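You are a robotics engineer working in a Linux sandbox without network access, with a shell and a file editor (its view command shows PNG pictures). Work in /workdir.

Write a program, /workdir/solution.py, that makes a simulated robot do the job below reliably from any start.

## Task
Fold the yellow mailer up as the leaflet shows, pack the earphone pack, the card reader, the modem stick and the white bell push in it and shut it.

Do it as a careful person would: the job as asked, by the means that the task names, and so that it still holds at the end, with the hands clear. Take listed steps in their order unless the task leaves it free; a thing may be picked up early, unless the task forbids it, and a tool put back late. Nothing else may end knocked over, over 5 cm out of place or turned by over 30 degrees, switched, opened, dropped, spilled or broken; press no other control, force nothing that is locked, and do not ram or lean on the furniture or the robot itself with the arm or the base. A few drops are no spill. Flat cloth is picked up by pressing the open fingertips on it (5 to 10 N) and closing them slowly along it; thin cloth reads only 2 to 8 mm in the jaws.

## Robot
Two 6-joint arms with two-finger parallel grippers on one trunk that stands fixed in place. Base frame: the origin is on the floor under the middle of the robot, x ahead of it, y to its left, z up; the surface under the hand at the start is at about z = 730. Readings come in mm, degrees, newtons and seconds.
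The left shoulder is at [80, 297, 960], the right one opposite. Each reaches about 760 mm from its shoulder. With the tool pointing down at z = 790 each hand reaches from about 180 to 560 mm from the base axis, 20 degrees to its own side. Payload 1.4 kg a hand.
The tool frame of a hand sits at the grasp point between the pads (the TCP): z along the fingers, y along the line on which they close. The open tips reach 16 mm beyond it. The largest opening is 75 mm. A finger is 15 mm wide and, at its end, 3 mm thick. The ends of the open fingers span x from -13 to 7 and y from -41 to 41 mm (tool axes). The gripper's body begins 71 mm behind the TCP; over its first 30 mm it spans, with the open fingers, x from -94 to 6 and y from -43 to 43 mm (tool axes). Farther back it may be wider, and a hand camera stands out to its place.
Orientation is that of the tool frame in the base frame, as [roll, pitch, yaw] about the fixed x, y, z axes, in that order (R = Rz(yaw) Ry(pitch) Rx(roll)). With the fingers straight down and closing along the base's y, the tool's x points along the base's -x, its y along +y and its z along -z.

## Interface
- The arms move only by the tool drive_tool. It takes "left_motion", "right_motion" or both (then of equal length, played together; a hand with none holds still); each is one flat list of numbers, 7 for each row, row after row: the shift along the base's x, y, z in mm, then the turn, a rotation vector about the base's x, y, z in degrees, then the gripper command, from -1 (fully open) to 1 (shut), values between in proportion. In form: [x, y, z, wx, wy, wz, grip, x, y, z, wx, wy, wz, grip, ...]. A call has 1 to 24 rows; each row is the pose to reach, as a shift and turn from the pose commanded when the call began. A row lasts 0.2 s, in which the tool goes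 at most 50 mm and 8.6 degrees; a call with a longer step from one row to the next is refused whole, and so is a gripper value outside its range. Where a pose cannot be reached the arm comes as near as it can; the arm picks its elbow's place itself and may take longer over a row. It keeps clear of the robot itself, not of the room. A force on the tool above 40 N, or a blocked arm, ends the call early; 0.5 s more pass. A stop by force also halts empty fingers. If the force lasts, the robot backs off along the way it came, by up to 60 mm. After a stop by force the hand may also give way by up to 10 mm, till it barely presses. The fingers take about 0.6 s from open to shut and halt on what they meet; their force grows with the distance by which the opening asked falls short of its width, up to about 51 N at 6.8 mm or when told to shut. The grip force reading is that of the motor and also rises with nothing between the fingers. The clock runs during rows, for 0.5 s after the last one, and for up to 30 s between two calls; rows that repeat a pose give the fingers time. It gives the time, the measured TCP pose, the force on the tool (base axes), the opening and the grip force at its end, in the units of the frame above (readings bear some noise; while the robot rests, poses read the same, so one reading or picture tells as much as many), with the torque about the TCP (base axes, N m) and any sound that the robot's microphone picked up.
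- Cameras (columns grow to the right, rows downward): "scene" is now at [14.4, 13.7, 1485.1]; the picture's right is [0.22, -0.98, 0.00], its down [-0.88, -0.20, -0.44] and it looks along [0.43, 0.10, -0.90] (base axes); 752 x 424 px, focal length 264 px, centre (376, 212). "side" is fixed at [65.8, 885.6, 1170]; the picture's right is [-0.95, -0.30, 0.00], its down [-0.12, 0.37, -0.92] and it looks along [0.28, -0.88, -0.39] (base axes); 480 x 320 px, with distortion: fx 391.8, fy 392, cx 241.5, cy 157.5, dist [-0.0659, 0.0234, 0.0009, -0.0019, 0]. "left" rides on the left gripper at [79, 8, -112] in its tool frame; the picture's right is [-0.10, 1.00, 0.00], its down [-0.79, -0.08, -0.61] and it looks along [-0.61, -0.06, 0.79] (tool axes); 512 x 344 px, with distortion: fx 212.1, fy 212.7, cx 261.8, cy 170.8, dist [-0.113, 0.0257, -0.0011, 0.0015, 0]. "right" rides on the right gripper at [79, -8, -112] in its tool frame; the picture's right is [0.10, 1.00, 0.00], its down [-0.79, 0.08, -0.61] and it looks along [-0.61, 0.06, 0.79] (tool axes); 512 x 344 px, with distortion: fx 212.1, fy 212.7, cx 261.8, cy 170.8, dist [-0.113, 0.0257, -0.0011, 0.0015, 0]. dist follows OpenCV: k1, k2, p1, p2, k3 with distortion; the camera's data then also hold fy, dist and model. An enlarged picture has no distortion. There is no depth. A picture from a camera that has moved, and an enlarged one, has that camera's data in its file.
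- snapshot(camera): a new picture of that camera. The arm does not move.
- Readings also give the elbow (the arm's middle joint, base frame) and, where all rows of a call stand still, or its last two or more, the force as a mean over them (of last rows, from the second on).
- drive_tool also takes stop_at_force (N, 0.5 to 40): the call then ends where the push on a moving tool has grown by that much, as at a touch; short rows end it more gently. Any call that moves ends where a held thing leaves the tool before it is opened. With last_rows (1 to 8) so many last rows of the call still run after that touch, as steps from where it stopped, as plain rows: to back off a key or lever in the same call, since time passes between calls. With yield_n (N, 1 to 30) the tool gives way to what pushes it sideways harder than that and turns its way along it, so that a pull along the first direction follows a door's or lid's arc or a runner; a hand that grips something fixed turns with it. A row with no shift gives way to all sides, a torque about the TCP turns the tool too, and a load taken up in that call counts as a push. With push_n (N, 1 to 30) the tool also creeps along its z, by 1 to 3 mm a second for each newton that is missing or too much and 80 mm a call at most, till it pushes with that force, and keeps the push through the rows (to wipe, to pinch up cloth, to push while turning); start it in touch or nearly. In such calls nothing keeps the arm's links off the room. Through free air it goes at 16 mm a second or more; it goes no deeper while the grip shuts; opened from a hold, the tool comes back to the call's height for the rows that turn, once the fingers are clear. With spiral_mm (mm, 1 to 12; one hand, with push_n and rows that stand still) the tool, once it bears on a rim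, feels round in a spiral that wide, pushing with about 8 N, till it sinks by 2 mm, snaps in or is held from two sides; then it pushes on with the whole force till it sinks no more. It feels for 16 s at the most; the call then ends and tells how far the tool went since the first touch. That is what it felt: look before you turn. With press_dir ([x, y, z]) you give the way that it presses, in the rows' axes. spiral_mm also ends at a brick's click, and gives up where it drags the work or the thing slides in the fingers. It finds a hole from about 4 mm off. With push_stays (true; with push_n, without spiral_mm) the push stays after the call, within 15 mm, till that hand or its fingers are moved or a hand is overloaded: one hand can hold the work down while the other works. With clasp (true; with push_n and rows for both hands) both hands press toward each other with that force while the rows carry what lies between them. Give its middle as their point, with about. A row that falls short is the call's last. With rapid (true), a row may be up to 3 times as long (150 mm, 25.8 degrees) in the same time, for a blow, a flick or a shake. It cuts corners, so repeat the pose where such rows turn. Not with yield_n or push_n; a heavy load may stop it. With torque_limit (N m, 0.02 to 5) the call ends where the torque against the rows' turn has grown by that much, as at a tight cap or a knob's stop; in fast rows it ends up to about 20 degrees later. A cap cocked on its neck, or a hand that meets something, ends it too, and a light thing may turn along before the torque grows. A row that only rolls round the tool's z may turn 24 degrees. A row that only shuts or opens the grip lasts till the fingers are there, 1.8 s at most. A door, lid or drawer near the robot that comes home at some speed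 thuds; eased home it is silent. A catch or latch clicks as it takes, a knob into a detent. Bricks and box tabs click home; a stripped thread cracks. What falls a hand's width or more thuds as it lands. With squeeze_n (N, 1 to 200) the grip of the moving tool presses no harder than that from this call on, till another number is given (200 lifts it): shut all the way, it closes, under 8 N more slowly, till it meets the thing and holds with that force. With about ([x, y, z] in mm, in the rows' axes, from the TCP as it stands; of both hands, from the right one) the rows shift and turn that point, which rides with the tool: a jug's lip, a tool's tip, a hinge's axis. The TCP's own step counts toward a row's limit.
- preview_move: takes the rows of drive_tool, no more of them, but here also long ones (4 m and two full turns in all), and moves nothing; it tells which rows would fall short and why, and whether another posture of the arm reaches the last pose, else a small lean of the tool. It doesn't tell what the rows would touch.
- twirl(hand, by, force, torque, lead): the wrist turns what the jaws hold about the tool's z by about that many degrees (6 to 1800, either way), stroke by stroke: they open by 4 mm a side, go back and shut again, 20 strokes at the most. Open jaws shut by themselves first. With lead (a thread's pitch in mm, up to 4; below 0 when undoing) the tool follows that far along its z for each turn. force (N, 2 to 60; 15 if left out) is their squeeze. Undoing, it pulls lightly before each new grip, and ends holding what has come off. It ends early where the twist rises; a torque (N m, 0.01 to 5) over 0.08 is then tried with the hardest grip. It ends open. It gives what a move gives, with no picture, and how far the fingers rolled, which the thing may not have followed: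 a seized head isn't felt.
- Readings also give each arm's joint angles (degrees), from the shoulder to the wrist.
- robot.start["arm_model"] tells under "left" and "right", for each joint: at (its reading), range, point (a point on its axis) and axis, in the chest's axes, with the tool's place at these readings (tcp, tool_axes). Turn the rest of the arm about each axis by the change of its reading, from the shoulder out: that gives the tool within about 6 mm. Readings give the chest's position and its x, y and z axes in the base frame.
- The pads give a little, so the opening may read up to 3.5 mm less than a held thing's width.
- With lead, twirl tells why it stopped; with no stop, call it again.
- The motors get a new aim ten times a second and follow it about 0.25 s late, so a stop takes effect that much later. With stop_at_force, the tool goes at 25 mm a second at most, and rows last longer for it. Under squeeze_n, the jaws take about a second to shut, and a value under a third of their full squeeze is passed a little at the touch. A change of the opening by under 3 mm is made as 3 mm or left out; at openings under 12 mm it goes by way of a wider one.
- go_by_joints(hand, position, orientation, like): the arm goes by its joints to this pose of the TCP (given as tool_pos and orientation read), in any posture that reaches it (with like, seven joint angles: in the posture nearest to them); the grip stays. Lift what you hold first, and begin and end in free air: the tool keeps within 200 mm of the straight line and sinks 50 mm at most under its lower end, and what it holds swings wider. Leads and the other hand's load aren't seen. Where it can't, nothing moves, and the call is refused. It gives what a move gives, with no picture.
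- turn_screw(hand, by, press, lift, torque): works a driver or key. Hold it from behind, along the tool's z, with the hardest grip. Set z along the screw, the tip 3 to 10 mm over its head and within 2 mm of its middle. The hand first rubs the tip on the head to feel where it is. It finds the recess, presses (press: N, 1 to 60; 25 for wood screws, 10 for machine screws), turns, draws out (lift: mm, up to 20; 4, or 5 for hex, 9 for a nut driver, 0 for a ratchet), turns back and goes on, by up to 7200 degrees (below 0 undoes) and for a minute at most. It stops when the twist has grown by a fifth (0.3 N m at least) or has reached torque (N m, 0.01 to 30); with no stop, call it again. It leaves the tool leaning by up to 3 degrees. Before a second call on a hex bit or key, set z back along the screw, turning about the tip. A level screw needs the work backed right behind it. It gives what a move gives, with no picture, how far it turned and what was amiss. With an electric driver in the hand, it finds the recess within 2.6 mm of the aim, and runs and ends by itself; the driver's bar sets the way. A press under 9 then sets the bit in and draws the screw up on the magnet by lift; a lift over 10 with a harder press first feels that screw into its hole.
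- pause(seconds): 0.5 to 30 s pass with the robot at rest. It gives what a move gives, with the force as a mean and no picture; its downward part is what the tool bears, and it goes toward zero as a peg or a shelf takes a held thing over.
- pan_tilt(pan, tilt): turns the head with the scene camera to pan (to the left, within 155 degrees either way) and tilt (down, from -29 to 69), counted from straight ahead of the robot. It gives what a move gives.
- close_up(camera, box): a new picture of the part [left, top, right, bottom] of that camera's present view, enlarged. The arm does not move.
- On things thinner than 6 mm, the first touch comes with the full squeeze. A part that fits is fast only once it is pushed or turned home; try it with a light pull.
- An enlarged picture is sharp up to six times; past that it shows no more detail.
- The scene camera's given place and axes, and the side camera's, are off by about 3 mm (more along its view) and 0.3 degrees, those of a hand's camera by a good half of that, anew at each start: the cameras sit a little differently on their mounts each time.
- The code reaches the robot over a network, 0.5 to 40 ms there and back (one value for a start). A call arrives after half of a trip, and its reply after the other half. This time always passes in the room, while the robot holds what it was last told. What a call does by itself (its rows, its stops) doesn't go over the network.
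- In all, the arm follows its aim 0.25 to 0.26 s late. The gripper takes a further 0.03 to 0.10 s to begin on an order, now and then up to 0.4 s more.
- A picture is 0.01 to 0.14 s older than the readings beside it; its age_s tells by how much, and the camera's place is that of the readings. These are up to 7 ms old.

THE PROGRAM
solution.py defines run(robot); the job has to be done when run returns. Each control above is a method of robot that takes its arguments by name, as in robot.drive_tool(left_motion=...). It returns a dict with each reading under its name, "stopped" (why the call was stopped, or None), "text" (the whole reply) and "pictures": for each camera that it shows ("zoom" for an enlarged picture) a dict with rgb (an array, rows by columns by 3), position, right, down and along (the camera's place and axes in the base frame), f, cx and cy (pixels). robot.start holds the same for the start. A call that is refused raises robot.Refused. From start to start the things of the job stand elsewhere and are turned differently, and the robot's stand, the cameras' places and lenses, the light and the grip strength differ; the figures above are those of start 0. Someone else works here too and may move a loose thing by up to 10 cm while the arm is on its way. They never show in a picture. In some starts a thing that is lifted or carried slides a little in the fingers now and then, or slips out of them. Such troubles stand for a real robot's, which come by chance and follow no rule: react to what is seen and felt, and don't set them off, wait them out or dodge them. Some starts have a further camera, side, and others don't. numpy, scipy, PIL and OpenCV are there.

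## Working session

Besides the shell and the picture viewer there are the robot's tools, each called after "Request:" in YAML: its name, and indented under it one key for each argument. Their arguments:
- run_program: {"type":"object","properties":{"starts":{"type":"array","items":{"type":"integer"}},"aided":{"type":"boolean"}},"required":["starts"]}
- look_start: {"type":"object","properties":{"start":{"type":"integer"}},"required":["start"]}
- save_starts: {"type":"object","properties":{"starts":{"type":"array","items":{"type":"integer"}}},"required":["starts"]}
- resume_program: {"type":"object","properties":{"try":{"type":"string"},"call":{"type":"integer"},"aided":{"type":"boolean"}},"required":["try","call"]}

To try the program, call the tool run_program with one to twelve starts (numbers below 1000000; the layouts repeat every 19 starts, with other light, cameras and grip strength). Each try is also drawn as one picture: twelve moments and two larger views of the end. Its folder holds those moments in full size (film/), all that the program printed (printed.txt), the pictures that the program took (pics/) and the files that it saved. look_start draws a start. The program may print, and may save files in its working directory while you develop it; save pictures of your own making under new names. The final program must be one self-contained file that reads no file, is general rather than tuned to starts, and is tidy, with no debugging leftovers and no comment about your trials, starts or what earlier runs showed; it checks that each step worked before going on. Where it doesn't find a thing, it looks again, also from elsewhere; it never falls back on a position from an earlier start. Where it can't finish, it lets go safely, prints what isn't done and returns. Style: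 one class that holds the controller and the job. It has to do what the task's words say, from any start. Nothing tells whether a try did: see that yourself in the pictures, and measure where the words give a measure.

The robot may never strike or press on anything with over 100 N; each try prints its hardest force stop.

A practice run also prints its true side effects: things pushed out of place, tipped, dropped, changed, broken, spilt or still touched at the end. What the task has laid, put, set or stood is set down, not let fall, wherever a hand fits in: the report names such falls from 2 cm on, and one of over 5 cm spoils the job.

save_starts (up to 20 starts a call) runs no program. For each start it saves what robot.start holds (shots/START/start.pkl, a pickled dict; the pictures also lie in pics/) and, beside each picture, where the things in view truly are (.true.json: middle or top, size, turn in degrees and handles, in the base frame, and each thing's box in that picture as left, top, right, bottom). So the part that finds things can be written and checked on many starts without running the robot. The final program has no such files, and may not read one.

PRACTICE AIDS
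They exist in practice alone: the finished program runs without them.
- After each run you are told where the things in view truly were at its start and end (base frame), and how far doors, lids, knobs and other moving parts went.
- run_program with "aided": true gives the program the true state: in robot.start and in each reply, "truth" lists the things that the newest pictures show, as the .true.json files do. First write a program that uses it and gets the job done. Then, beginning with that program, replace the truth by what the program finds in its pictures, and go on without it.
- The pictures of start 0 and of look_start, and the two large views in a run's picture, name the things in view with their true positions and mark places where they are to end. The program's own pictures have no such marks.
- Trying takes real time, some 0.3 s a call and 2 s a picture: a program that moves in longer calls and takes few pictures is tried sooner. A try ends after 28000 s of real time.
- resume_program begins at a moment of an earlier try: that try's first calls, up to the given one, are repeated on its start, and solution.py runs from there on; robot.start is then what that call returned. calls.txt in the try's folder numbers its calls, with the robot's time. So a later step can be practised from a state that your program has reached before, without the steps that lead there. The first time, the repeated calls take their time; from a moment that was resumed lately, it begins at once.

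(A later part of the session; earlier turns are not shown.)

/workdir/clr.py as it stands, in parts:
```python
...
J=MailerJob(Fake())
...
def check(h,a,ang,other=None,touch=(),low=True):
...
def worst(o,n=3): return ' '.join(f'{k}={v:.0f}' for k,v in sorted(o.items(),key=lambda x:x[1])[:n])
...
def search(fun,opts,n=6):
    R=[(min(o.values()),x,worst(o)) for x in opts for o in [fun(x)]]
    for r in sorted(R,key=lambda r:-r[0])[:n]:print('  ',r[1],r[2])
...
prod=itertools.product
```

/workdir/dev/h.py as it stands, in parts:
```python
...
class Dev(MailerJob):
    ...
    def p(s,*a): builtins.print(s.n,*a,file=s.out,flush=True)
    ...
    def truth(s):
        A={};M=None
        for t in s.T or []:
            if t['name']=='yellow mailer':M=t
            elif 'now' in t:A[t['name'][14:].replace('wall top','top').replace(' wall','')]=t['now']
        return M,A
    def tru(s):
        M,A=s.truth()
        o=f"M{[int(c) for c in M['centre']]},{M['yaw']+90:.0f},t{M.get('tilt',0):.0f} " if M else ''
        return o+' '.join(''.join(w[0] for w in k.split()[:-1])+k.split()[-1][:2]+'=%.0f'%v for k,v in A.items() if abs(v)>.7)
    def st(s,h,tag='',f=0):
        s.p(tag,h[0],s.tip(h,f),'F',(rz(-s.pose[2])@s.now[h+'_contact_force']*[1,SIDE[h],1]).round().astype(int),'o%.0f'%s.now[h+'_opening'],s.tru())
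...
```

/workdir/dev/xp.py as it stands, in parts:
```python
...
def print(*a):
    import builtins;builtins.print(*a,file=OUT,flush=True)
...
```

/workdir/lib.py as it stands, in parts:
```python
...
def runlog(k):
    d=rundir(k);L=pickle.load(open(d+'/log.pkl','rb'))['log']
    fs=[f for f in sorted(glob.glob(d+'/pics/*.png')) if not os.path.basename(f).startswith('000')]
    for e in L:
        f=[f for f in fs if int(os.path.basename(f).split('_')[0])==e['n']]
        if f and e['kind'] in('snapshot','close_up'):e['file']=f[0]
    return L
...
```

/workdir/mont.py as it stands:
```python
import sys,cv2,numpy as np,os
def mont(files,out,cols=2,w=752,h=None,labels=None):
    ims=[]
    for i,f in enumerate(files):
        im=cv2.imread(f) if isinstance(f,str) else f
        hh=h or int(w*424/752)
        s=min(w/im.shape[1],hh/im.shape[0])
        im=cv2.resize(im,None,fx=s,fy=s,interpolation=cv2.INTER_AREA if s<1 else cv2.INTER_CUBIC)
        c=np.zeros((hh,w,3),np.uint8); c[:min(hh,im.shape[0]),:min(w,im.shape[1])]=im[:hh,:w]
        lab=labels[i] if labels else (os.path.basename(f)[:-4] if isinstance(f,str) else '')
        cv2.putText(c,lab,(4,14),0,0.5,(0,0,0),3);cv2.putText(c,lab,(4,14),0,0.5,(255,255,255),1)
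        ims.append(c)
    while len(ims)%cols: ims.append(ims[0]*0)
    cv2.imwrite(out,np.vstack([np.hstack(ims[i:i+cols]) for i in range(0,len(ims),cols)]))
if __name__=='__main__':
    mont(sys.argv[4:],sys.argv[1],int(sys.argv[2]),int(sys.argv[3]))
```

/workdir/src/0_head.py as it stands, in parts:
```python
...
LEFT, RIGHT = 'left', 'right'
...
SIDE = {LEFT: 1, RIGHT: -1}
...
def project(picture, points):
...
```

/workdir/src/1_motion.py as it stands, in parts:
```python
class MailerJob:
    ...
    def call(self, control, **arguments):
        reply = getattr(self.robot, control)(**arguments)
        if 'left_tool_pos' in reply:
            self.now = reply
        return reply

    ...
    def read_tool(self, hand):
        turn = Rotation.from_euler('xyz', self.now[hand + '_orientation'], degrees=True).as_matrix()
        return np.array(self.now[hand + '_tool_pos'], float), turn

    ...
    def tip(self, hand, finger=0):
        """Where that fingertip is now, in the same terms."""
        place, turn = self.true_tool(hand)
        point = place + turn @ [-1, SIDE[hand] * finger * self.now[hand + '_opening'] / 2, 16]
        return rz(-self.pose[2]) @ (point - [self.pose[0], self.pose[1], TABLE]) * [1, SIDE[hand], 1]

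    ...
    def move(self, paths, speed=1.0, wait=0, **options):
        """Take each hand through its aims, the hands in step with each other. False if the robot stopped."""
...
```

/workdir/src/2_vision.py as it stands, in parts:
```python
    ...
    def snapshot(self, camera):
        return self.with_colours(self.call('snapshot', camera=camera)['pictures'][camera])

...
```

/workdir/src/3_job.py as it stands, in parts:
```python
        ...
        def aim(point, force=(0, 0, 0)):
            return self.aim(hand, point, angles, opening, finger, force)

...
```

```bash
cd /workdir && cat src/2_vision.py && cat dev/h.py && cat mk.sh o.sh
```

```text
    # ------------------------------------------------------------------ seeing

    @staticmethod
    def with_colours(picture):
        picture = {key: np.array(value) if isinstance(value, list) else value for key, value in picture.items()}
        smooth = cv2.GaussianBlur(picture['rgb'].astype(np.float32), (0, 0), 0.7)
        yellow = (smooth[..., 0] + smooth[..., 1]) / 2 - smooth[..., 2]
        return {**picture, 'smooth': smooth, 'yellow': yellow, 'chroma': yellow / (smooth.mean(2) + 12), 'value': smooth.max(2)}

    def snapshot(self, camera):
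        return self.with_colours(self.call('snapshot', camera=camera)['pictures'][camera])

    def enlarged(self, points):
        """A close picture from the head of the part of the table that holds these points."""
        pixels = project(self.scene, points)
        size = np.array(self.scene['rgb'].shape[1::-1])
        half = size * min(0.5, np.max(np.ptp(pixels, axis=0) / 2 / size))
        middle = np.clip((pixels.min(0) + pixels.max(0)) / 2, half, size - half)
        box = np.r_[middle - half, middle + half].round().astype(int).tolist()
        picture = self.with_colours(self.call('close_up', camera='scene', box=box)['pictures']['zoom'])
        return displaced(picture, self.scene_error, picture['position'])

    @staticmethod
    def from_above(picture, layer, xs, ys, height):
        grid = np.stack([*np.meshgrid(xs, ys, indexing='ij'), np.full((len(xs), len(ys)), TABLE + height)], -1)
        return sample(picture[layer], project(picture, grid))

    def find_blank(self, picture):
        """The flat blank's rough pose, by matching its shape with what is yellow."""
        cell, half = 5.0, 66
        xs, ys = np.arange(-250, 1000, cell), np.arange(-700, 700, cell)
        chroma, value = (np.nan_to_num(self.from_above(picture, layer, xs, ys, CARD)) for layer in ('chroma', 'value'))
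        seen = np.where((chroma > 0.42) & (value > 90), 1, np.where(value > 70, -1, -0.2)).astype(np.float32)
        found = []
        for yaw in range(-90, 91, 3):
            shape = np.zeros((2 * half + 1,) * 2, np.uint8)
            for panel in PANELS.values():
                corners = panel.outline @ rz(yaw)[:2, :2].T / cell + half
                cv2.fillPoly(shape, [(corners[:, ::-1] * 16).astype(np.int32)], 1, shift=4)
            template = 2 * shape.astype(np.float32) - cv2.dilate(shape, np.ones((9, 9), np.uint8))
            _, score, _, (column, row) = cv2.minMaxLoc(cv2.matchTemplate(seen, template, cv2.TM_CCORR))
            found.append((score / shape.sum(), xs[row + half], ys[column + half], yaw))
        score, *pose = max(found)
        return np.array(pose) if score > 0.5 else None

    @staticmethod
    def yellow_edges(picture, pixels, normals, reach):
        """How far along each normal the yellow ends, and whether it does."""
        steps = np.arange(-reach - 3, reach + 3.01, 0.5)
        lines = pixels[:, None] + steps[None, :, None] * normals[:, None]
        yellow, chroma, value = (sample(picture[layer], lines) for layer in ('yellow', 'chroma', 'value'))
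        slope, steps = np.nan_to_num(yellow[:, 5:-7] - yellow[:, 7:-5]), steps[6:-6]
        border = (chroma[:, :-12] > 0.42) & (chroma[:, 12:] < 0.25) & (value[:, 12:] > 0.35 * value[:, :-12])
        score = np.where(border, slope, 0) * np.exp(-0.5 * (steps / (reach + 1)) ** 2)
        best, rows = score.argmax(1), np.arange(len(pixels))
        found = (score[rows, best] > 8) & (best > 0) & (best < len(steps) - 1)
        best = np.clip(best, 1, len(steps) - 2)
        before, peak, after = (slope[rows, best + k] for k in (-1, 0, 1))
        fine = np.clip((before - after) / 2 / np.minimum(before - 2 * peak + after, -1e-6), -1, 1)
        return steps[best] + fine / 2, found

    def fit_flat(self, picture, model, spread, reaches):
        """Fit the flat blank's edge. model(x) gives the camera and the pose; returns x, its information, the points met."""
        edge = blank_rim(5)
        points, outward = np.c_[edge[:, :2], np.full(len(edge), CARD)], np.c_[edge[:, 2:], np.zeros(len(edge))]

        def pixels(x, shift=0):
            camera, pose = model(x)
            return project(camera, (points + shift) @ rz(pose[2]).T + [pose[0], pose[1], TABLE])

        x, prior = np.zeros(len(spread)), np.diag(np.array(spread, float) ** -2)
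        for reach in reaches:
            at = pixels(x)
            normals = (pixels(x, np.cross([0, 0, 1], outward)) - at)[:, ::-1] * [1, -1]
            normals *= (np.sign(np.sum((pixels(x, outward) - at) * normals, 1)) / np.linalg.norm(normals, axis=1))[:, None]
            gaps, found = self.yellow_edges(picture, at, normals, reach)
            jacobian = np.stack([np.sum((pixels(x + 0.05 * e) - at) * normals, 1) / 0.05 for e in np.eye(len(x))], 1)[found]
            gaps, step = gaps[found], np.zeros(len(x))
            for _ in range(6):
                weights = 1 / (1 + ((gaps - jacobian @ step) / (0.2 * reach + 0.2)) ** 2) / (0.25 * reach + 0.5) ** 2
                information = jacobian.T @ (jacobian * weights[:, None]) + prior
                step = np.linalg.solve(information, jacobian.T @ (weights * gaps) - prior @ x)
            x = x + step
        return x, information, int(np.sum(np.abs(gaps - jacobian @ step) < 1))

    def survey(self):
        """Find the flat blank and make it the mark that the head camera is trued by."""
        for pan, tilt in ((0, 62), (15, 55), (-15, 55)):
            self.call('pan_tilt', pan=pan, tilt=tilt)
            self.scene, self.scene_error = self.snapshot('scene'), np.zeros(6)
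            rough = self.find_blank(self.scene)
            if rough is None:
                continue
            edge = blank_rim(20)
            picture = self.enlarged(np.c_[edge[:, :2] + 30 * edge[:, 2:], np.zeros(len(edge))] @ rz(rough[2]).T
                                    + [rough[0], rough[1], TABLE])
            x, _, met = self.fit_flat(picture, lambda x: (displaced(picture, x[3:], picture['position']), rough + x[:3]),
                                      [30, 30, 10, 3, 3, 4, 0.4, 0.4, 0.4], (16, 10, 6, 4, 2, 2))
            if met > 120:
                self.pose, self.scene_error = rough + x[:3], x[3:]
                return
        raise Unfinished('the mailer was not found')

    def calibrate(self):
        """Learn from the hand cameras' views of the flat blank where the hands really are."""
        views = [((330, 50, 60), (-90, 0, 35)), ((400, 90, 60), (0, 10, 30)), ((440, 70, 90), (-70, 10, 20)),
                 ((350, 60, 70), (-30, -10, 0)), ((300, 230, 70), (-50, 0, 10)), ((380, 200, 70), (-15, 45, 30)),
                 ((470, 220, 80), (-100, -10, 25)), ((290, 210, 90), (-5, 12, 0))]
        seen = {hand: [] for hand in HANDS}
        middle = np.array([0, self.pose[1] / 2, 0])
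        for index in range(len(views)):
            self.move({hand: self.aim(hand, *views[(index + 4 * (hand == RIGHT)) % len(views)], FULL, pose=middle)
                       for hand in HANDS}, speed=2, wait=1)
            for hand in HANDS:
                picture, joints, place = self.snapshot(hand), self.read_joints(hand), self.read_tool(hand)[0]
                errors = arm_errors(hand, joints)
                guess = errors @ self.arm[hand]
                x, information, met = self.fit_flat(picture, lambda x: (displaced(picture, guess + x, place), self.pose),
                                                    [15] * 3 + [5] * 3, (30, 20, 12, 8, 5, 3, 2, 2))
                self.note('view', hand, index, guess + x, x, met)
                if met > 50:
                    noise = 0.3 * np.linalg.inv(information) + np.diag([1.0] * 3 + [0.25] * 3) ** 2
                    seen[hand].append((errors, guess + x, np.linalg.inv(noise)))
                    self.arm[hand] = self.fit_arm(seen[hand])
        for hand in HANDS:
            if len(seen[hand]) < 4:
                raise Unfinished(f'the {hand} hand camera does not show the mailer')

    @staticmethod
    def fit_arm(views):
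        weights = np.ones(len(views))
        for _ in range(5):
            normal = sum(k * a.T @ w @ a for k, (a, y, w) in zip(weights, views)) + np.diag(ARM_PRIOR ** -2.0)
            fit = np.linalg.solve(normal, sum(k * a.T @ w @ y for k, (a, y, w) in zip(weights, views)))
            weights = [1 / (1 + (y - a @ fit) @ w @ (y - a @ fit) / 30) for a, y, w in views]
        return fit


# ======================= dev harness =======================
import pickle,builtins,time,traceback,base64
np.set_printoptions(precision=1,suppress=True,linewidth=200)
RESUME=None
class Dev(MailerJob):
    KEEP=('pose','angles','scene_error','arm','aims','ordered','joints','slack')
    MORE=('off',)
    def __init__(s,robot):
        s.out=open('out.txt','w');s.n=0;s.log=[];s.marks={};s.T=robot.start.get('truth');s.t0=time.time()
        super().__init__(robot)
        if RESUME:
            d=pickle.loads(base64.b64decode(RESUME));s.n=d.pop('n');d['aims']={h:Aim(*a) for h,a in d['aims'].items()};s.__dict__.update(d)
            s.scene=s.with_colours({**d['scene'],'rgb':np.zeros((424,752,3),np.uint8)})
    def p(s,*a): builtins.print(s.n,*a,file=s.out,flush=True)
    def note(s,*a): s.log.append(dict(n=s.n,kind='note',a=a))
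    def state(s):
        d={k:pickle.loads(pickle.dumps(getattr(s,k))) for k in s.KEEP+getattr(s,'MORE',()) if k!='aims' and hasattr(s,k)}
        d['aims']={h:tuple(a) for h,a in s.aims.items()};d['n']=s.n
        d['scene']=s.scene and {k:v for k,v in s.scene.items() if np.ndim(v)<2};return d
    def mark(s,name): s.marks[name]=s.state();s.p('==',name,'t=%.0f'%s.now['clock'],s.tru())
    def call(s,control,**a):
        r=super().call(control,**a);s.n+=1
        if r.get('truth'):s.T=r['truth']
        s.log.append(dict(n=s.n,kind=control,camera=a.get('camera'),now={k:v for k,v in s.now.items() if k not in('pictures','text','truth','arm_model')},truth=r.get('truth'),pose=s.pose.copy(),angles=dict(s.angles),scene_error=s.scene_error.copy(),arm=dict(s.arm)))
        bad=[r[k] for k in r if 'out of reach' in k]
        if r.get('stopped') or bad:s.p('STOP',r['stopped'],str(bad)[:200])
        if r.get('sound'):s.p('SOUND',r['sound'])
        return r
    def truth(s):
        A={};M=None
        for t in s.T or []:
            if t['name']=='yellow mailer':M=t
            elif 'now' in t:A[t['name'][14:].replace('wall top','top').replace(' wall','')]=t['now']
        return M,A
    def tru(s):
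        M,A=s.truth()
        o=f"M{[int(c) for c in M['centre']]},{M['yaw']+90:.0f},t{M.get('tilt',0):.0f} " if M else ''
        return o+' '.join(''.join(w[0] for w in k.split()[:-1])+k.split()[-1][:2]+'=%.0f'%v for k,v in A.items() if abs(v)>.7)
    def st(s,h,tag='',f=0):
        s.p(tag,h[0],s.tip(h,f),'F',(rz(-s.pose[2])@s.now[h+'_contact_force']*[1,SIDE[h],1]).round().astype(int),'o%.0f'%s.now[h+'_opening'],s.tru())
    def cheat(s):
        s.over();M,A=s.truth()
        if not hasattr(s,'off'):s.off=s.pose-[*M['centre'][:2],M['yaw']+90]
        if M:s.pose=np.array([*M['centre'][:2],M['yaw']+90])+s.off
        s.angles.update(A);s.p('look',s.tru())
    def W(s,pt): return rz(s.pose[2])@np.array(pt,float)+[*s.pose[:2],TABLE]
    def over(s,pt=(30,0,50),w=260): return s.enlarged(s.W(pt)+np.array([[0,w,0],[0,-w,0]]))
    def sidecam(s,pt=(0,0,60),w=200):
        if not hasattr(s,'sc'):s.sc=s.snapshot('side')
        c=project(s.sc,s.W(pt));a=w*s.sc['f']/((s.W(pt)-s.sc['position'])@s.sc['along']);h=np.array([a,a*2/3]);c=np.clip(c,h,[480,320]-h)
        s.call('close_up',camera='side',box=np.r_[c-h,c+h].round().astype(int).tolist())
    def save(s): pickle.dump(dict(log=s.log,marks=s.marks),open('log.pkl','wb'))
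def run(robot):
    s=Dev(robot)
    try: experiment(s)
    except Exception: s.p(traceback.format_exc()[-900:])
    s.p('end t=%.0f real=%.0f'%(s.now['clock'],time.time()-s.t0));s.save()
#!/bin/bash
# mk.sh EXPERIMENT [RUN MARK]
cd /workdir; cat src/*.py dev/h.py dev/$1.py > solution.py
if [ -n "$2" ]; then python3 - $2 $3 <<'P'
import sys,glob,pickle,base64
d=glob.glob('/workdir/runs/'+sys.argv[1]+'*')[0];m=pickle.load(open(d+'/log.pkl','rb'))['marks'][sys.argv[2]]
open('/workdir/solution.py','a').write('RESUME=%r\n'%base64.b64encode(pickle.dumps(m)));print(d.split('/')[-1],m['n'])
P
fi
python3 -c "import solution"
#!/bin/bash
for d in $(ls -d /workdir/runs/* | tail -${1:-1}); do echo "# $(basename $d)"; cat $d/out.txt; done
```

```bash
cd /workdir && cat dev/x3.py && cat clr.py && cat d1.py && cat pv.py && cat lib.py && ls runs start0/pics
```

```text
def experiment(s):
    L,R=LEFT,RIGHT
    s.hold(R,25,0,(-90,0,35),75)
    for a,N,top in((-12,10,(15,30,40)),(-5,10,(15,30,40)),(-20,10,(15,30,40)),(-12,16,(15,30,40))):
        s.pry(L,'front','front',(-124.3,25),(-1,0),(-90,a,25),20,-1,N,2.5,top)
        s.move({L:s.aim(L,(-150,25,50),(-90,a,25),20,-1)});s.st(L,f'front {a} {N}')
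        if s.truth()[1].get('front',0)>8:break
    s.move({L:s.raised(s.aims[L],80)});s.let_go(R);s.park(*HANDS);s.cheat()
    s.slide(np.array([280,0,0.]),20,120);s.cheat();s.mark('slid')
    s.hold(R,5,25,(-90,0,30),75)
    for a,N,top in((12,7,(12,24,36)),(5,7,(12,24,36)),(20,7,(12,24,36)),(12,11,(12,24,36))):
        s.pry(L,'back','left wing',(228.5,113),(.944,.331),(-70,a,30),40,1,N,1.2,top)
        s.move({L:s.aim(L,(225,125,110),(-70,a,30),40,1)});s.st(L,f'back {a} {N}')
        if s.truth()[1].get('back',0)>8:break
        s.move({L:s.aim(L,(245,125,60),(-70,a,30),40,1)})
    s.move({L:s.aim(L,(215,220,150),(-70,12,30),75,1)});s.let_go(R);s.park(*HANDS);s.cheat();s.mark('B')
from lib import *
from scipy.spatial import cKDTree
def grid(xs,ys,hs): return np.array([[x,y,16-h] for x in xs for y in ys for h in hs],float)
ls=np.linspace
def parts(o):
    tip=[];root=[]
    for s in(1,-1):
        for h in range(0,63,6):
            (tip if h<=42 else root).append(grid(ls(-7-.75*h,5,2+h//12),[s*o/2,s*(o/2+3+.37*h)],[h]))
        root.append(grid(ls(-90,6,9),s*ls(o/2,o/2+28,3),[68,84]));root.append(grid([-70],s*ls(o/2,o/2+28,3),[62]));root.append(grid(ls(-90,6,9),s*ls(o/2-40,o/2,3),[76]))
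    body=[grid(ls(-94,6,9),ls(-43,43,8),[87,102])]+[np.array([[-44+29*cos(a),29*sin(a),16-h] for a in range(0,360,40)]) for h in range(110,220,15)]
    return dict(tip=np.vstack(tip),root=np.vstack(root),body=np.vstack(body),cam=np.vstack([grid([64,94],[-22,0,22],[113,143]),grid(ls(-10,60,6),[0],[135])]))
SPH=np.array([[cos(a)*cos(b),sin(a)*cos(b),sin(b)] for a in range(0,360,45) for b in(-60,-20,20,60)])
J=MailerJob(Fake())
def cloud(h,a):
    p=a.point-a.rotation@[-1,a.shift,16];q=inverse(h,p,a.rotation,np.array([30,30,70,60,90,0.]));at,R,pts,ax=chain(h,q)
    C={k:v@a.rotation.T+p for k,v in parts(a.opening).items()}
    C['arm']=np.vstack([pts[4]+42*SPH]+[pts[3]+t*(pts[2]-pts[3])+38*SPH for t in ls(0,1,7)])
    return C,q,(np.minimum(q-JOINT_LOW,JOINT_HIGH-q).min() if np.linalg.norm(at-p)<1 else -99)
def dist(name,fr,P):
    R,t=fr[name];L=(P-t)@R;O=PANELS[name].outline;a=O;b=np.roll(O,-1,0);d=L[:,None,:2]-a
    u=np.clip((d*(b-a)).sum(2)/((b-a)**2).sum(1),0,1);e=np.linalg.norm(d-u[...,None]*(b-a),axis=2).min(1)*~inside(O,L[:,:2])
    return np.hypot(e,L[:,2]).min()-1.5
def check(h,a,ang,other=None,touch=(),low=True):
    C,q,m=cloud(h,a);fr=panel_frames(J.pose,ang);o={'jl':m}
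    for k,P in C.items():
        for n in PANELS:
            if not(k=='tip' and any(t in n for t in touch)) and (k!='tip' or fr[n][0][2,2]<.999):o[k+'/'+n]=dist(n,fr,P)
        if k!='tip':o[k+'/table']=P[:,2].min()-TABLE
        o[k+'/slab']=np.hypot(np.maximum(P[:,0]-165,0),np.maximum(np.abs(P[:,2]-838)-38,0)).min()-15
    if other is not None:
        D=np.vstack(list(cloud(OTHER[h],other)[0].values()));o['hands']=cKDTree(D).query(np.vstack(list(C.values())))[0].min()-20
    return o
def worst(o,n=3): return ' '.join(f'{k}={v:.0f}' for k,v in sorted(o.items(),key=lambda x:x[1])[:n])
def path(h,items,other=None,touch=()):
    o={}
    for a,ang in items:
        for k,v in check(h,a,ang,other,touch).items():o[k]=min(o.get(k,999),v)
    return o
def on(name,ang,xy,off=0):
    """point on a panel, in the mailer's frame; off>0 is beyond the outer face"""
    R,t=panel_frames([0,0,0],ang)[name];return R@[*xy,-1.5-off]+t-[0,0,TABLE]
def search(fun,opts,n=6):
    R=[(min(o.values()),x,worst(o)) for x in opts for o in [fun(x)]]
    for r in sorted(R,key=lambda r:-r[0])[:n]:print('  ',r[1],r[2])
import itertools
prod=itertools.product
from clr import *
J.pose=np.array([400,0,0.]);W={'back':84,'front':84};hold=J.aim(RIGHT,(0,195,3),(-90,0,35),75)
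print(worst(path(RIGHT,[(hold,W)])))
ES=(0,35,70,105,140)
def ear(nm,x0,x):
    return path(LEFT,[(J.aim(LEFT,on(nm,{**W,nm:e},(x0,138),4),np.array(x[0])+(np.array(x[1])-x[0])*e/140,0),{**W,nm:e}) for e in ES],None,[nm])
search(lambda x:ear('left front ear',-100,x),prod([(-90,0,35),(-45,25,20)],[(-90,0,15),(-90,0,35),(-45,10,10)]),3)
search(lambda x:ear('left back ear',100,x),prod([(0,50,20),(-30,40,40),(-60,10,55),(-90,-15,55)],[(-90,-20,10),(-90,-20,30),(-45,0,30),(0,20,30)]),4)
W.update({f'{h} {e} ear':88 for h in HANDS for e in('front','back')})
print('hold in');search(lambda x:path(RIGHT,[(J.aim(RIGHT,(x[0],x[1],3),(x[2],x[3],x[4]),x[5]),W)]),prod([0,8,16],[45],[0,-20],[0],[25,35],[30]),4)
hold=J.aim(RIGHT,(8,45,3),(0,0,30),30)
for b in(25,35):
  for X in(0,8):
    print(b,X)
    for be in(30,60,90,120,150,180):
        U=np.array([95-45*sin(be),66+45*cos(be)]);L=np.array([101.5,min(45,U[1])]);d=L-U;a=np.degrees(np.arctan2(-d[1],d[0]));o=np.hypot(*d)
        ang={**W,'left outer':90,'left top':min(be,90),'left inner':max(be-90,0)}
        print('  ',be,round(a),round(o),worst(check(LEFT,J.aim(LEFT,(X,*L),(0,a,b),o,1),ang,hold,['left outer','left top','left inner','ear'])))
import sys,glob,os
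from mont import mont
d=sorted(glob.glob('/workdir/runs/*'))[-1] if sys.argv[1]=='-' else glob.glob('/workdir/runs/'+sys.argv[1]+'*')[0]
fs=[f for f in sorted(glob.glob(d+'/pics/*.png')) if not os.path.basename(f).startswith('000')]
if len(sys.argv)>4: fs=eval('fs['+sys.argv[4]+']') if ':' in sys.argv[4] else [fs[int(i)] for i in sys.argv[4].split(',')]
w=int(sys.argv[3]);mont(fs,'/workdir/v/a.png',int(sys.argv[2]),w,int(w*.64));print(d,len(fs))
import glob,os,sys,json,pickle
exec(''.join(open(f).read() for f in sorted(glob.glob('/workdir/src/*.py'))))
np.set_printoptions(precision=1,suppress=True,linewidth=200)
from mont import mont
def load(f):
    f=f[:-4] if f.endswith('.png') else f
    p=json.load(open(f+'.json'));p['rgb']=cv2.imread(f+'.png')[:,:,::-1].copy();return MailerJob.with_colours(p)
def rundir(k): return sorted(glob.glob('/workdir/runs/*'))[-1] if k=='-' else glob.glob('/workdir/runs/'+k+'*')[0]
def runlog(k):
    d=rundir(k);L=pickle.load(open(d+'/log.pkl','rb'))['log']
    fs=[f for f in sorted(glob.glob(d+'/pics/*.png')) if not os.path.basename(f).startswith('000')]
    for e in L:
        f=[f for f in fs if int(os.path.basename(f).split('_')[0])==e['n']]
        if f and e['kind'] in('snapshot','close_up'):e['file']=f[0]
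    return L
class Fake:
    def __init__(s,k=6): s.start=pickle.load(open(f'/workdir/shots/{k}/start.pkl','rb'))
runs:
002_start1
003_start6
004_start6
005_start6
006_start6
007_start6
008_start6
009_start6
010_start6
011_start12
011_start13
011_start5
011_start6
012_start6
013_start6
014_start6
015_start6
016_start6

start0/pics:
000_left.json
000_left.png
000_right.json
000_right.png
000_scene.json
000_scene.png
000_side.json
000_side.png
```

View /workdir/start0/pics/000_scene.png

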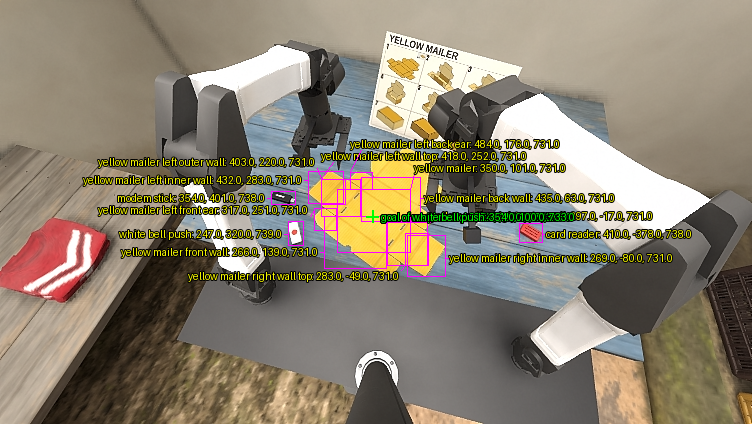

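View /workdir/start0/pics/000_side.png

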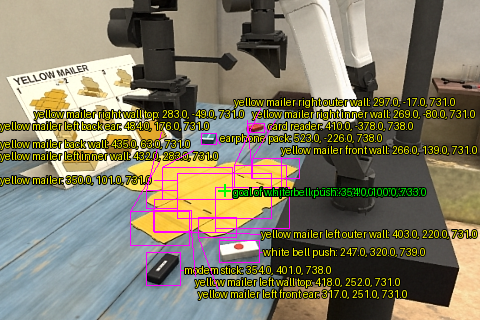

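```bash
cd /workdir && cat runs/016*/out.txt && cat > d1.py <<'E'
from clr import *
L=runlog('016');print([t for t in L[-1]['truth'] if 'front wall' in t['name'] or t['name']=='yellow mailer'])
J.pose=np.array([400,0,0.])
for hx,hy,hb,ho in((25,0,35,75),(35,20,35,30),(20,30,35,30),(0,30,35,30)):
  hold=J.aim(RIGHT,(hx,hy,3),(-90,0,hb),ho)
  for y in(40,60,80):
    print(hx,hy,y,worst(check(LEFT,J.aim(LEFT,(-124,y,0),(-90,-4,0),75,-1),{},hold)))
E
python3 d1.py
```

```text
36 pushed l [-118.8   22.4    7.8] F [-6 -1  0] o21 M[391, -10, 731],-2,t0 
37 up l [-79.3  22.6  47.4] F [ 2 -3 -6] o20 M[391, -10, 731],-2,t0 
38 front -12 10 l [-140.6   27.    50. ] F [ 3 -4 -4] o20 M[391, -10, 731],-2,t0 
40 pushed l [-117.9   25.5    6.9] F [-10   2   2] o21 M[391, -10, 731],-2,t0 
41 up l [-73.9  17.9  48.9] F [ 1 -1 -3] o20 M[391, -10, 731],-2,t0 fr=1
42 front -5 10 l [-141.9   24.7   49.9] F [ 1  0 -3] o20 M[391, -10, 731],-2,t0 fr=1
44 pushed l [-84.1  11.9  26.9] F [-3  3  3] o20 M[391, -10, 731],-2,t0 fr=1
45 up l [-81.8  25.9  49. ] F [-3  2 -3] o20 M[391, -10, 731],-2,t0 fr=1
46 front -20 10 l [-141.7   25.4   52.3] F [ 3 -4 -2] o20 M[391, -10, 731],-2,t0 fr=1
48 pushed l [-109.9   27.     8.1] F [-11   3   0] o21 M[398, -10, 731],-3,t0 fr=2
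49 up l [-63.5  21.3  54.4] F [-1  0 -2] o20 M[398, -10, 731],-3,t0 
50 front -12 16 l [-140.5   25.8   50.6] F [ 5 -4 -3] o20 M[398, -10, 731],-3,t0 
54 look M[398, -10, 731],-3,t0 
60 look M[309, 1, 731],0,t0 
60 == slid t=74 M[309, 1, 731],0,t0 
65 pushed l [231.4 114.6   5.9] F [10  4  6] o40 M[309, 2, 731],0,t0 
66 up l [179.8 110.2  86.4] F [4 0 1] o40 M[309, 2, 731],0,t0 ba=2
67 back 12 7 l [206.8 118.  115.9] F [ 8 -2  1] o40 M[309, 2, 731],0,t0 ba=2
70 pushed l [231.7 111.8   4.9] F [-1  4  6] o40 M[309, 2, 731],0,t0 
71 STOP stopped in row 2 (right hand): the force on the tool passed its limit at 40 N (the readings are from after the stop); the commanded pose is now the measured one []
71 up l [239.5 108.5  17.8] F [-2  1  2] o40 M[310, 3, 732],0,t0 llwi=1 ba=3
72 back 5 7 l [192.8 120.7  98.6] F [ 5 -1 -3] o40 M[304, 0, 732],1,t0 ba=3 llwi=1
75 pushed l [230.9 116.4   6.4] F [ 5  6 10] o40 M[304, 0, 732],1,t0 llwi=1 ba=3
76 up l [171.  113.9  64.1] F [16  0 -2] o40 M[279, -16, 731],6,t0 llwi=3 ba=14 li=13
77 back 20 7 l [198.6 123.4 107.2] F [ 5 -1  1] o40 M[279, -17, 731],6,t0 ba=2 llwi=1
80 pushed l [224.  120.4   5.2] F [ 9  8 13] o40 M[279, -16, 732],6,t0 ba=3 llwi=1
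81 up l [129.2 105.9  59.7] F [2 0 0] o40 M[237, -45, 732],14,t0 ba=3 llwi=1
82 back 12 11 l [196.6 122.1 108.2] F [1 0 1] o40 M[237, -45, 732],14,t0 ba=3 llwi=1
87 look M[237, -45, 732],14,t0 llwi=1
87 == B t=113 M[237, -45, 732],14,t0 llwi=1
87 end t=113 real=192
[{'name': 'yellow mailer', 'centre': [237.0, -45.0, 732.0], 'size': [196.0, 123.0, 3.0], 'yaw': -76.0, 'tilt': 0, 'foot_top_z': [730.0, 733.0]}]
25 0 40 hands=-18 root/front=45 root/table=46
25 0 60 hands=-18 root/front=45 root/table=46
25 0 80 hands=-18 root/front=45 root/left front ear=46
35 20 40 hands=-2 root/front=45 root/table=46
35 20 60 hands=-1 root/front=45 root/table=46
35 20 80 hands=-1 root/front=45 root/left front ear=46
20 30 40 hands=-15 root/front=45 root/table=46
20 30 60 hands=-14 root/front=45 root/table=46
20 30 80 hands=-15 root/front=45 root/left front ear=46
0 30 40 hands=-18 root/front=45 root/table=46
0 30 60 hands=-18 root/front=45 root/table=46
0 30 80 hands=-17 root/front=45 root/left front ear=46
```

```bash
cd /workdir && cat > d1.py <<'E'
from clr import *
J.pose=np.array([391,0,0.])
def f(x):
    hold=J.aim(RIGHT,(x[0],x[1],3),(x[2],x[3],x[4]),x[5])
    o=check(LEFT,J.aim(LEFT,(-124,70,0),(-90,-5,0),60,-1),{},hold);o={'hands':o['hands']};o.update({k:v for k,v in check(RIGHT,hold,{}).items() if v<30});return o
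search(f,prod([20,45],[0,30],[-90,-60],[0,15],[35,45],[0]),8)
E
python3 d1.py; cat runs/012*/out.txt | head -20
```

```text
   (45, 30, -90, 0, 35, 0) hands=30
   (20, 30, -90, 15, 35, 0) root/base=29 hands=32
   (45, 0, -90, 15, 35, 0) root/back=29 hands=49
   (45, 30, -90, 15, 35, 0) root/back=29 hands=55
   (45, 30, -60, 15, 35, 0) root/base=29 hands=40
   (45, 0, -90, 0, 35, 0) hands=26
   (20, 0, -90, 15, 35, 0) hands=24 root/base=29
   (45, 0, -60, 15, 35, 0) hands=22 root/base=29
6 look M[389, -10, 731],-1,t0 
31 == cal t=26 M[389, -10, 731],-1,t0 
33 STOP stopped in row 3 (right hand): the force on the tool passed its limit at 40 N (the readings are from after the stop); the commanded pose is now the measured one []
36 look M[354, 6, 732],-4,t0 
36 == slid t=34 M[354, 6, 732],-4,t0 
38 hold r [-16.7  37.3  -2.1] F [-2  6 32] o75 M[355, 7, 731],-4,t0 
39 STOP None ["row 8 (row 8: the arm can't take that pose from this posture; short by 12.0 mm and 1.0 degrees)"]
40 pushed l [218.3 135.2   8.7] F [ 0  8 11] o75 M[355, 7, 731],-4,t0 
41 up l [221.2 129.3  12.9] F [5 6 1] o75 M[355, 7, 731],-5,t0 
42 up l [221.5 127.5  12.4] F [ 4  6 -1] o75 M[355, 7, 731],-5,t0 
43 up l [222.2 126.6  22.5] F [-3  6 -2] o75 M[355, 7, 731],-5,t0 llwi=3 ba=2 li=2
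44 up l [201.5 108.2  41.5] F [15 -3 -3] o75 M[355, 7, 731],-5,t0 
45 up l [186.  108.   68.1] F [ 5 -1 -2] o75 M[355, 7, 731],-5,t0 
46 up l [169.6 109.3  94.7] F [15 -1  1] o75 M[355, 7, 731],-5,t0 
47 up l [143.8 108.7 119.4] F [13 -2  0] o75 M[355, 7, 731],-5,t0 
48 up l [113.6 109.2 138. ] F [11 -1  1] o75 M[355, 7, 731],-5,t0 
54 look M[355, 7, 732],-5,t0 
54 == B t=54 M[355, 7, 732],-5,t0 
54 end t=54 real=94
```

```bash
cd /workdir && cat > dev/x4.py <<'E'
def ang(s,k): return s.truth()[1].get(k,0)
def tipcam(s,h,f,w=22):
    c=s.snapshot(h);p,R=s.read_tool(h);u=project(c,p+R@[-1,SIDE[h]*f*s.now[h+'_opening']/2,16]);d=np.array([w*1.5,w])*2
    u=np.clip(u,d,[512,344]-d);s.call('close_up',camera=h,box=np.r_[u-d,u+d].round().astype(int).tolist())
def experiment(s):
    L,R=LEFT,RIGHT
    s.hold(R,45,25,(-90,15,35),0,24);s.st(R,'hold')
    s.move({L:[s.aim(L,(-140,70,110),(-90,-5,0),60,-1),s.aim(L,(-140,70,15),(-90,-5,0),60,-1)]},speed=2)
    for a,b,N in((5,0,10),(5,0,18),(10,0,14),(5,25,14)):
        A=lambda x,z,f=(0,0,0):s.aim(L,(x,70,z),(-90,-a,b),60,-1,f)
        s.move({L:A(-140,15)});s.move({L:[A(-140,0),A(-140,0,(0,0,-4))]},speed=.25);s.st(L,f'-- {a} {b} {N} down',-1)
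        s.move({L:[A(-124,0,(3,0,-4)),A(-124,0,(N,0,-4))]},speed=.25);s.st(L,'pushed',-1);tipcam(s,L,-1)
        o=[]
        for z,f in((0,0),(1,2),(2,3),(4,4),(6,5),(9,6),(13,6),(18,6)):
            s.move({L:A(-124,z,(N,0,f))});t=s.tip(L,-1);o.append('%.1f,%.1f,%.0f>%.1f'%(t[0],t[2],s.now['left_contact_force'][2],ang(s,'front')))
            if t[0]>-112:break
        s.p(*o);tipcam(s,L,-1)
        if ang(s,'front')>8:break
        s.move({L:[A(-124,25),A(-140,25)]});s.p('after %.1f'%ang(s,'front'),s.tru())
E
./mk.sh x4 012 cal
```

```text
012_start6 31
```

Request:
resume_program:
  try: "012_start6"
  call: 31
  aided: true

```text
start 6: the program ran to its end; ended at 64 s after 45 calls; force stops 0; side effects: spares box is still touched; picture: runs/017_start6/film.png
truly, at the start (base frame, mm): yellow mailer middle [389.0, -10.0, 731.0], turned -91.0 degrees; earphone pack middle [549.0, -370.0, 738.0], turned 3.0 degrees; yellow mailer inside top [393.0, -11.0, 733.0], turned -91.0 degrees; card reader middle [543.0, -234.0, 738.0], turned -74.0 degrees; modem stick middle [475.0, 277.0, 738.0], turned 90.0 degrees; white bell push middle [624.0, 239.0, 739.0], turned 139.0 degrees; yellow mailer right wall top middle [384.0, -175.0, 731.0], turned to 0.0 degrees (shut 90.0, open 0.0); yellow mailer right inner wall middle [384.0, -210.0, 731.0], turned to 0.0 degrees (shut 90.0, open 0.0); yellow mailer right outer wall middle [385.0, -140.0, 731.0], turned to 0.0 degrees (shut 90.0, open 0.0); yellow mailer right front ear middle [294.0, -130.0, 731.0], turned to -0.0 degrees (shut 90.0, open 0.0); yellow mailer right back ear middle [477.0, -135.0, 731.0], turned to 0.0 degrees (shut 90.0, open 0.0); yellow mailer front wall middle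 [296.0, -8.0, 731.0], turned to 0.0 degrees (shut 90.0, open 0.0); yellow mailer back wall middle [482.0, -13.0, 731.0], turned to -0.0 degrees (shut 90.0, open 0.0); yellow mailer right lid wing middle [571.0, -126.0, 731.0], turned to 0.0 degrees (shut 90.0, open 0.0); yellow mailer lid middle [573.0, -15.0, 731.0], turned to -0.0 degrees (shut 90.0, open 0.0); yellow mailer left front ear middle [300.0, 114.0, 731.0], turned to -0.0 degrees (shut 90.0, open 0.0)
truly, at the end (base frame, mm): yellow mailer middle [398.0, -8.0, 731.0], turned -97.0 degrees; earphone pack middle [549.0, -370.0, 738.0], turned 3.0 degrees; yellow mailer inside top [402.0, -8.0, 733.0], turned -97.0 degrees; card reader middle [543.0, -234.0, 738.0], turned -74.0 degrees; modem stick middle [475.0, 277.0, 738.0], turned 90.0 degrees; white bell push middle [624.0, 239.0, 739.0], turned 139.0 degrees; yellow mailer back wall middle [491.0, -18.0, 732.0], turned to 0.0 degrees (shut 90.0, open 0.0); yellow mailer left front ear middle [321.0, 124.0, 732.0], turned to 0.0 degrees (shut 90.0, open 0.0); yellow mailer front wall middle [306.0, 3.0, 732.0], turned to -0.0 degrees (shut 90.0, open 0.0); yellow mailer right back ear middle [476.0, -140.0, 732.0], turned to 0.1 degrees (shut 90.0, open 0.0); yellow mailer right outer wall middle [384.0, -137.0, 732.0], turned to 0.0 degrees (shut 90.0, open 0.0); yellow mailer right wall top middle [380.0, -171.0, 732.0], turned to -0.0 degrees (shut 90.0, open 0.0); yellow mailer lid middle [582.0, -29.0, 732.0], turned to -0.0 degrees (shut 90.0, open 0.0); yellow mailer left outer wall middle [413.0, 121.0, 732.0], turned to 0.0 degrees (shut 90.0, open 0.0); yellow mailer right lid wing middle [570.0, -139.0, 732.0], turned to 0.0 degrees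 (shut 90.0, open 0.0); yellow mailer right front ear middle [293.0, -119.0, 732.0], turned to 0.0 degrees (shut 90.0, open 0.0)
truly, parts that move: yellow mailer right wall top turns from 90 (shut) to 0 (open) degrees: 0 at the start, 0 to 0 on the way, -0 at the end; yellow mailer right inner wall turns from 90 (shut) to 0 (open) degrees: 0 at the start, 0 to 0 on the way, -0 at the end; yellow mailer right outer wall turns from 90 (shut) to 0 (open) degrees: 0 at the start, 0 to 0 on the way, 0 at the end; yellow mailer right front ear turns from 90 (shut) to 0 (open) degrees: -0 at the start, -0 to -0 on the way, 0 at the end; yellow mailer right back ear turns from 90 (shut) to 0 (open) degrees: 0 at the start, 0 to 0.1 on the way, 0.1 at the end; yellow mailer front wall turns from 90 (shut) to 0 (open) degrees: 0 at the start, 0 to 8.3 on the way, -0 at the end; yellow mailer back wall turns from 90 (shut) to 0 (open) degrees: -0 at the start, -0 to -0 on the way, 0 at the end; yellow mailer right lid wing turns from 90 (shut) to 0 (open) degrees: 0 at the start, 0 to 0 on the way, 0 at the end
```

```bash
cd /workdir && ./o.sh && python3 pv.py - 4 400 1::2
```

```text
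# 017_start6
34 hold r [42.5 27.2  1.8] F [ 2  2 26] o0 M[389, -10, 731],-1,t0 
37 -- 5 0 10 down l [-141.8   68.4    2.8] F [-3  3  9] o60 M[389, -10, 731],-1,t0 
38 pushed l [-120.    67.1    3.3] F [-8  2  1] o61 M[389, -10, 731],-2,t0 
46 -119.5,3.7,-3>0.1 -118.9,5.6,-4>1.8 -119.0,6.3,-4>2.4 -118.7,10.1,-5>6.0 -118.4,12.9,-4>8.3 -80.9,29.4,-3>0.1
49 after 0.1 M[390, -10, 731],-2,t0 
51 -- 5 0 18 down l [-142.1   71.1    3. ] F [0 1 9] o60 M[390, -10, 731],-2,t0 
52 pushed l [-106.1   76.1    4.8] F [-11   5  -1] o61 M[398, -8, 731],-6,t0 
55 -105.8,6.7,-3>2.0
58 after 1.0 M[398, -8, 731],-6,t0 fr=1
60 -- 10 0 14 down l [-142.1   71.3    3. ] F [-1  3 10] o60 M[398, -8, 731],-6,t0 fr=1
61 pushed l [-107.1   65.6    5.5] F [-8  1  0] o61 M[398, -8, 731],-7,t0 fr=1
64 -69.8,18.6,-2>0.1
67 after 0.1 M[398, -8, 731],-7,t0 
69 -- 5 25 14 down l [-140.1   71.     4.3] F [-1  1 13] o60 M[398, -8, 731],-7,t0 
70 pushed l [-51.3  54.9  23. ] F [ 1 -1 -2] o60 M[398, -8, 731],-7,t0 
73 -46.1,30.2,-2>-0.0
76 after -0.0 M[398, -8, 731],-7,t0 
76 end t=64 real=88
/workdir/runs/017_start6 8
```

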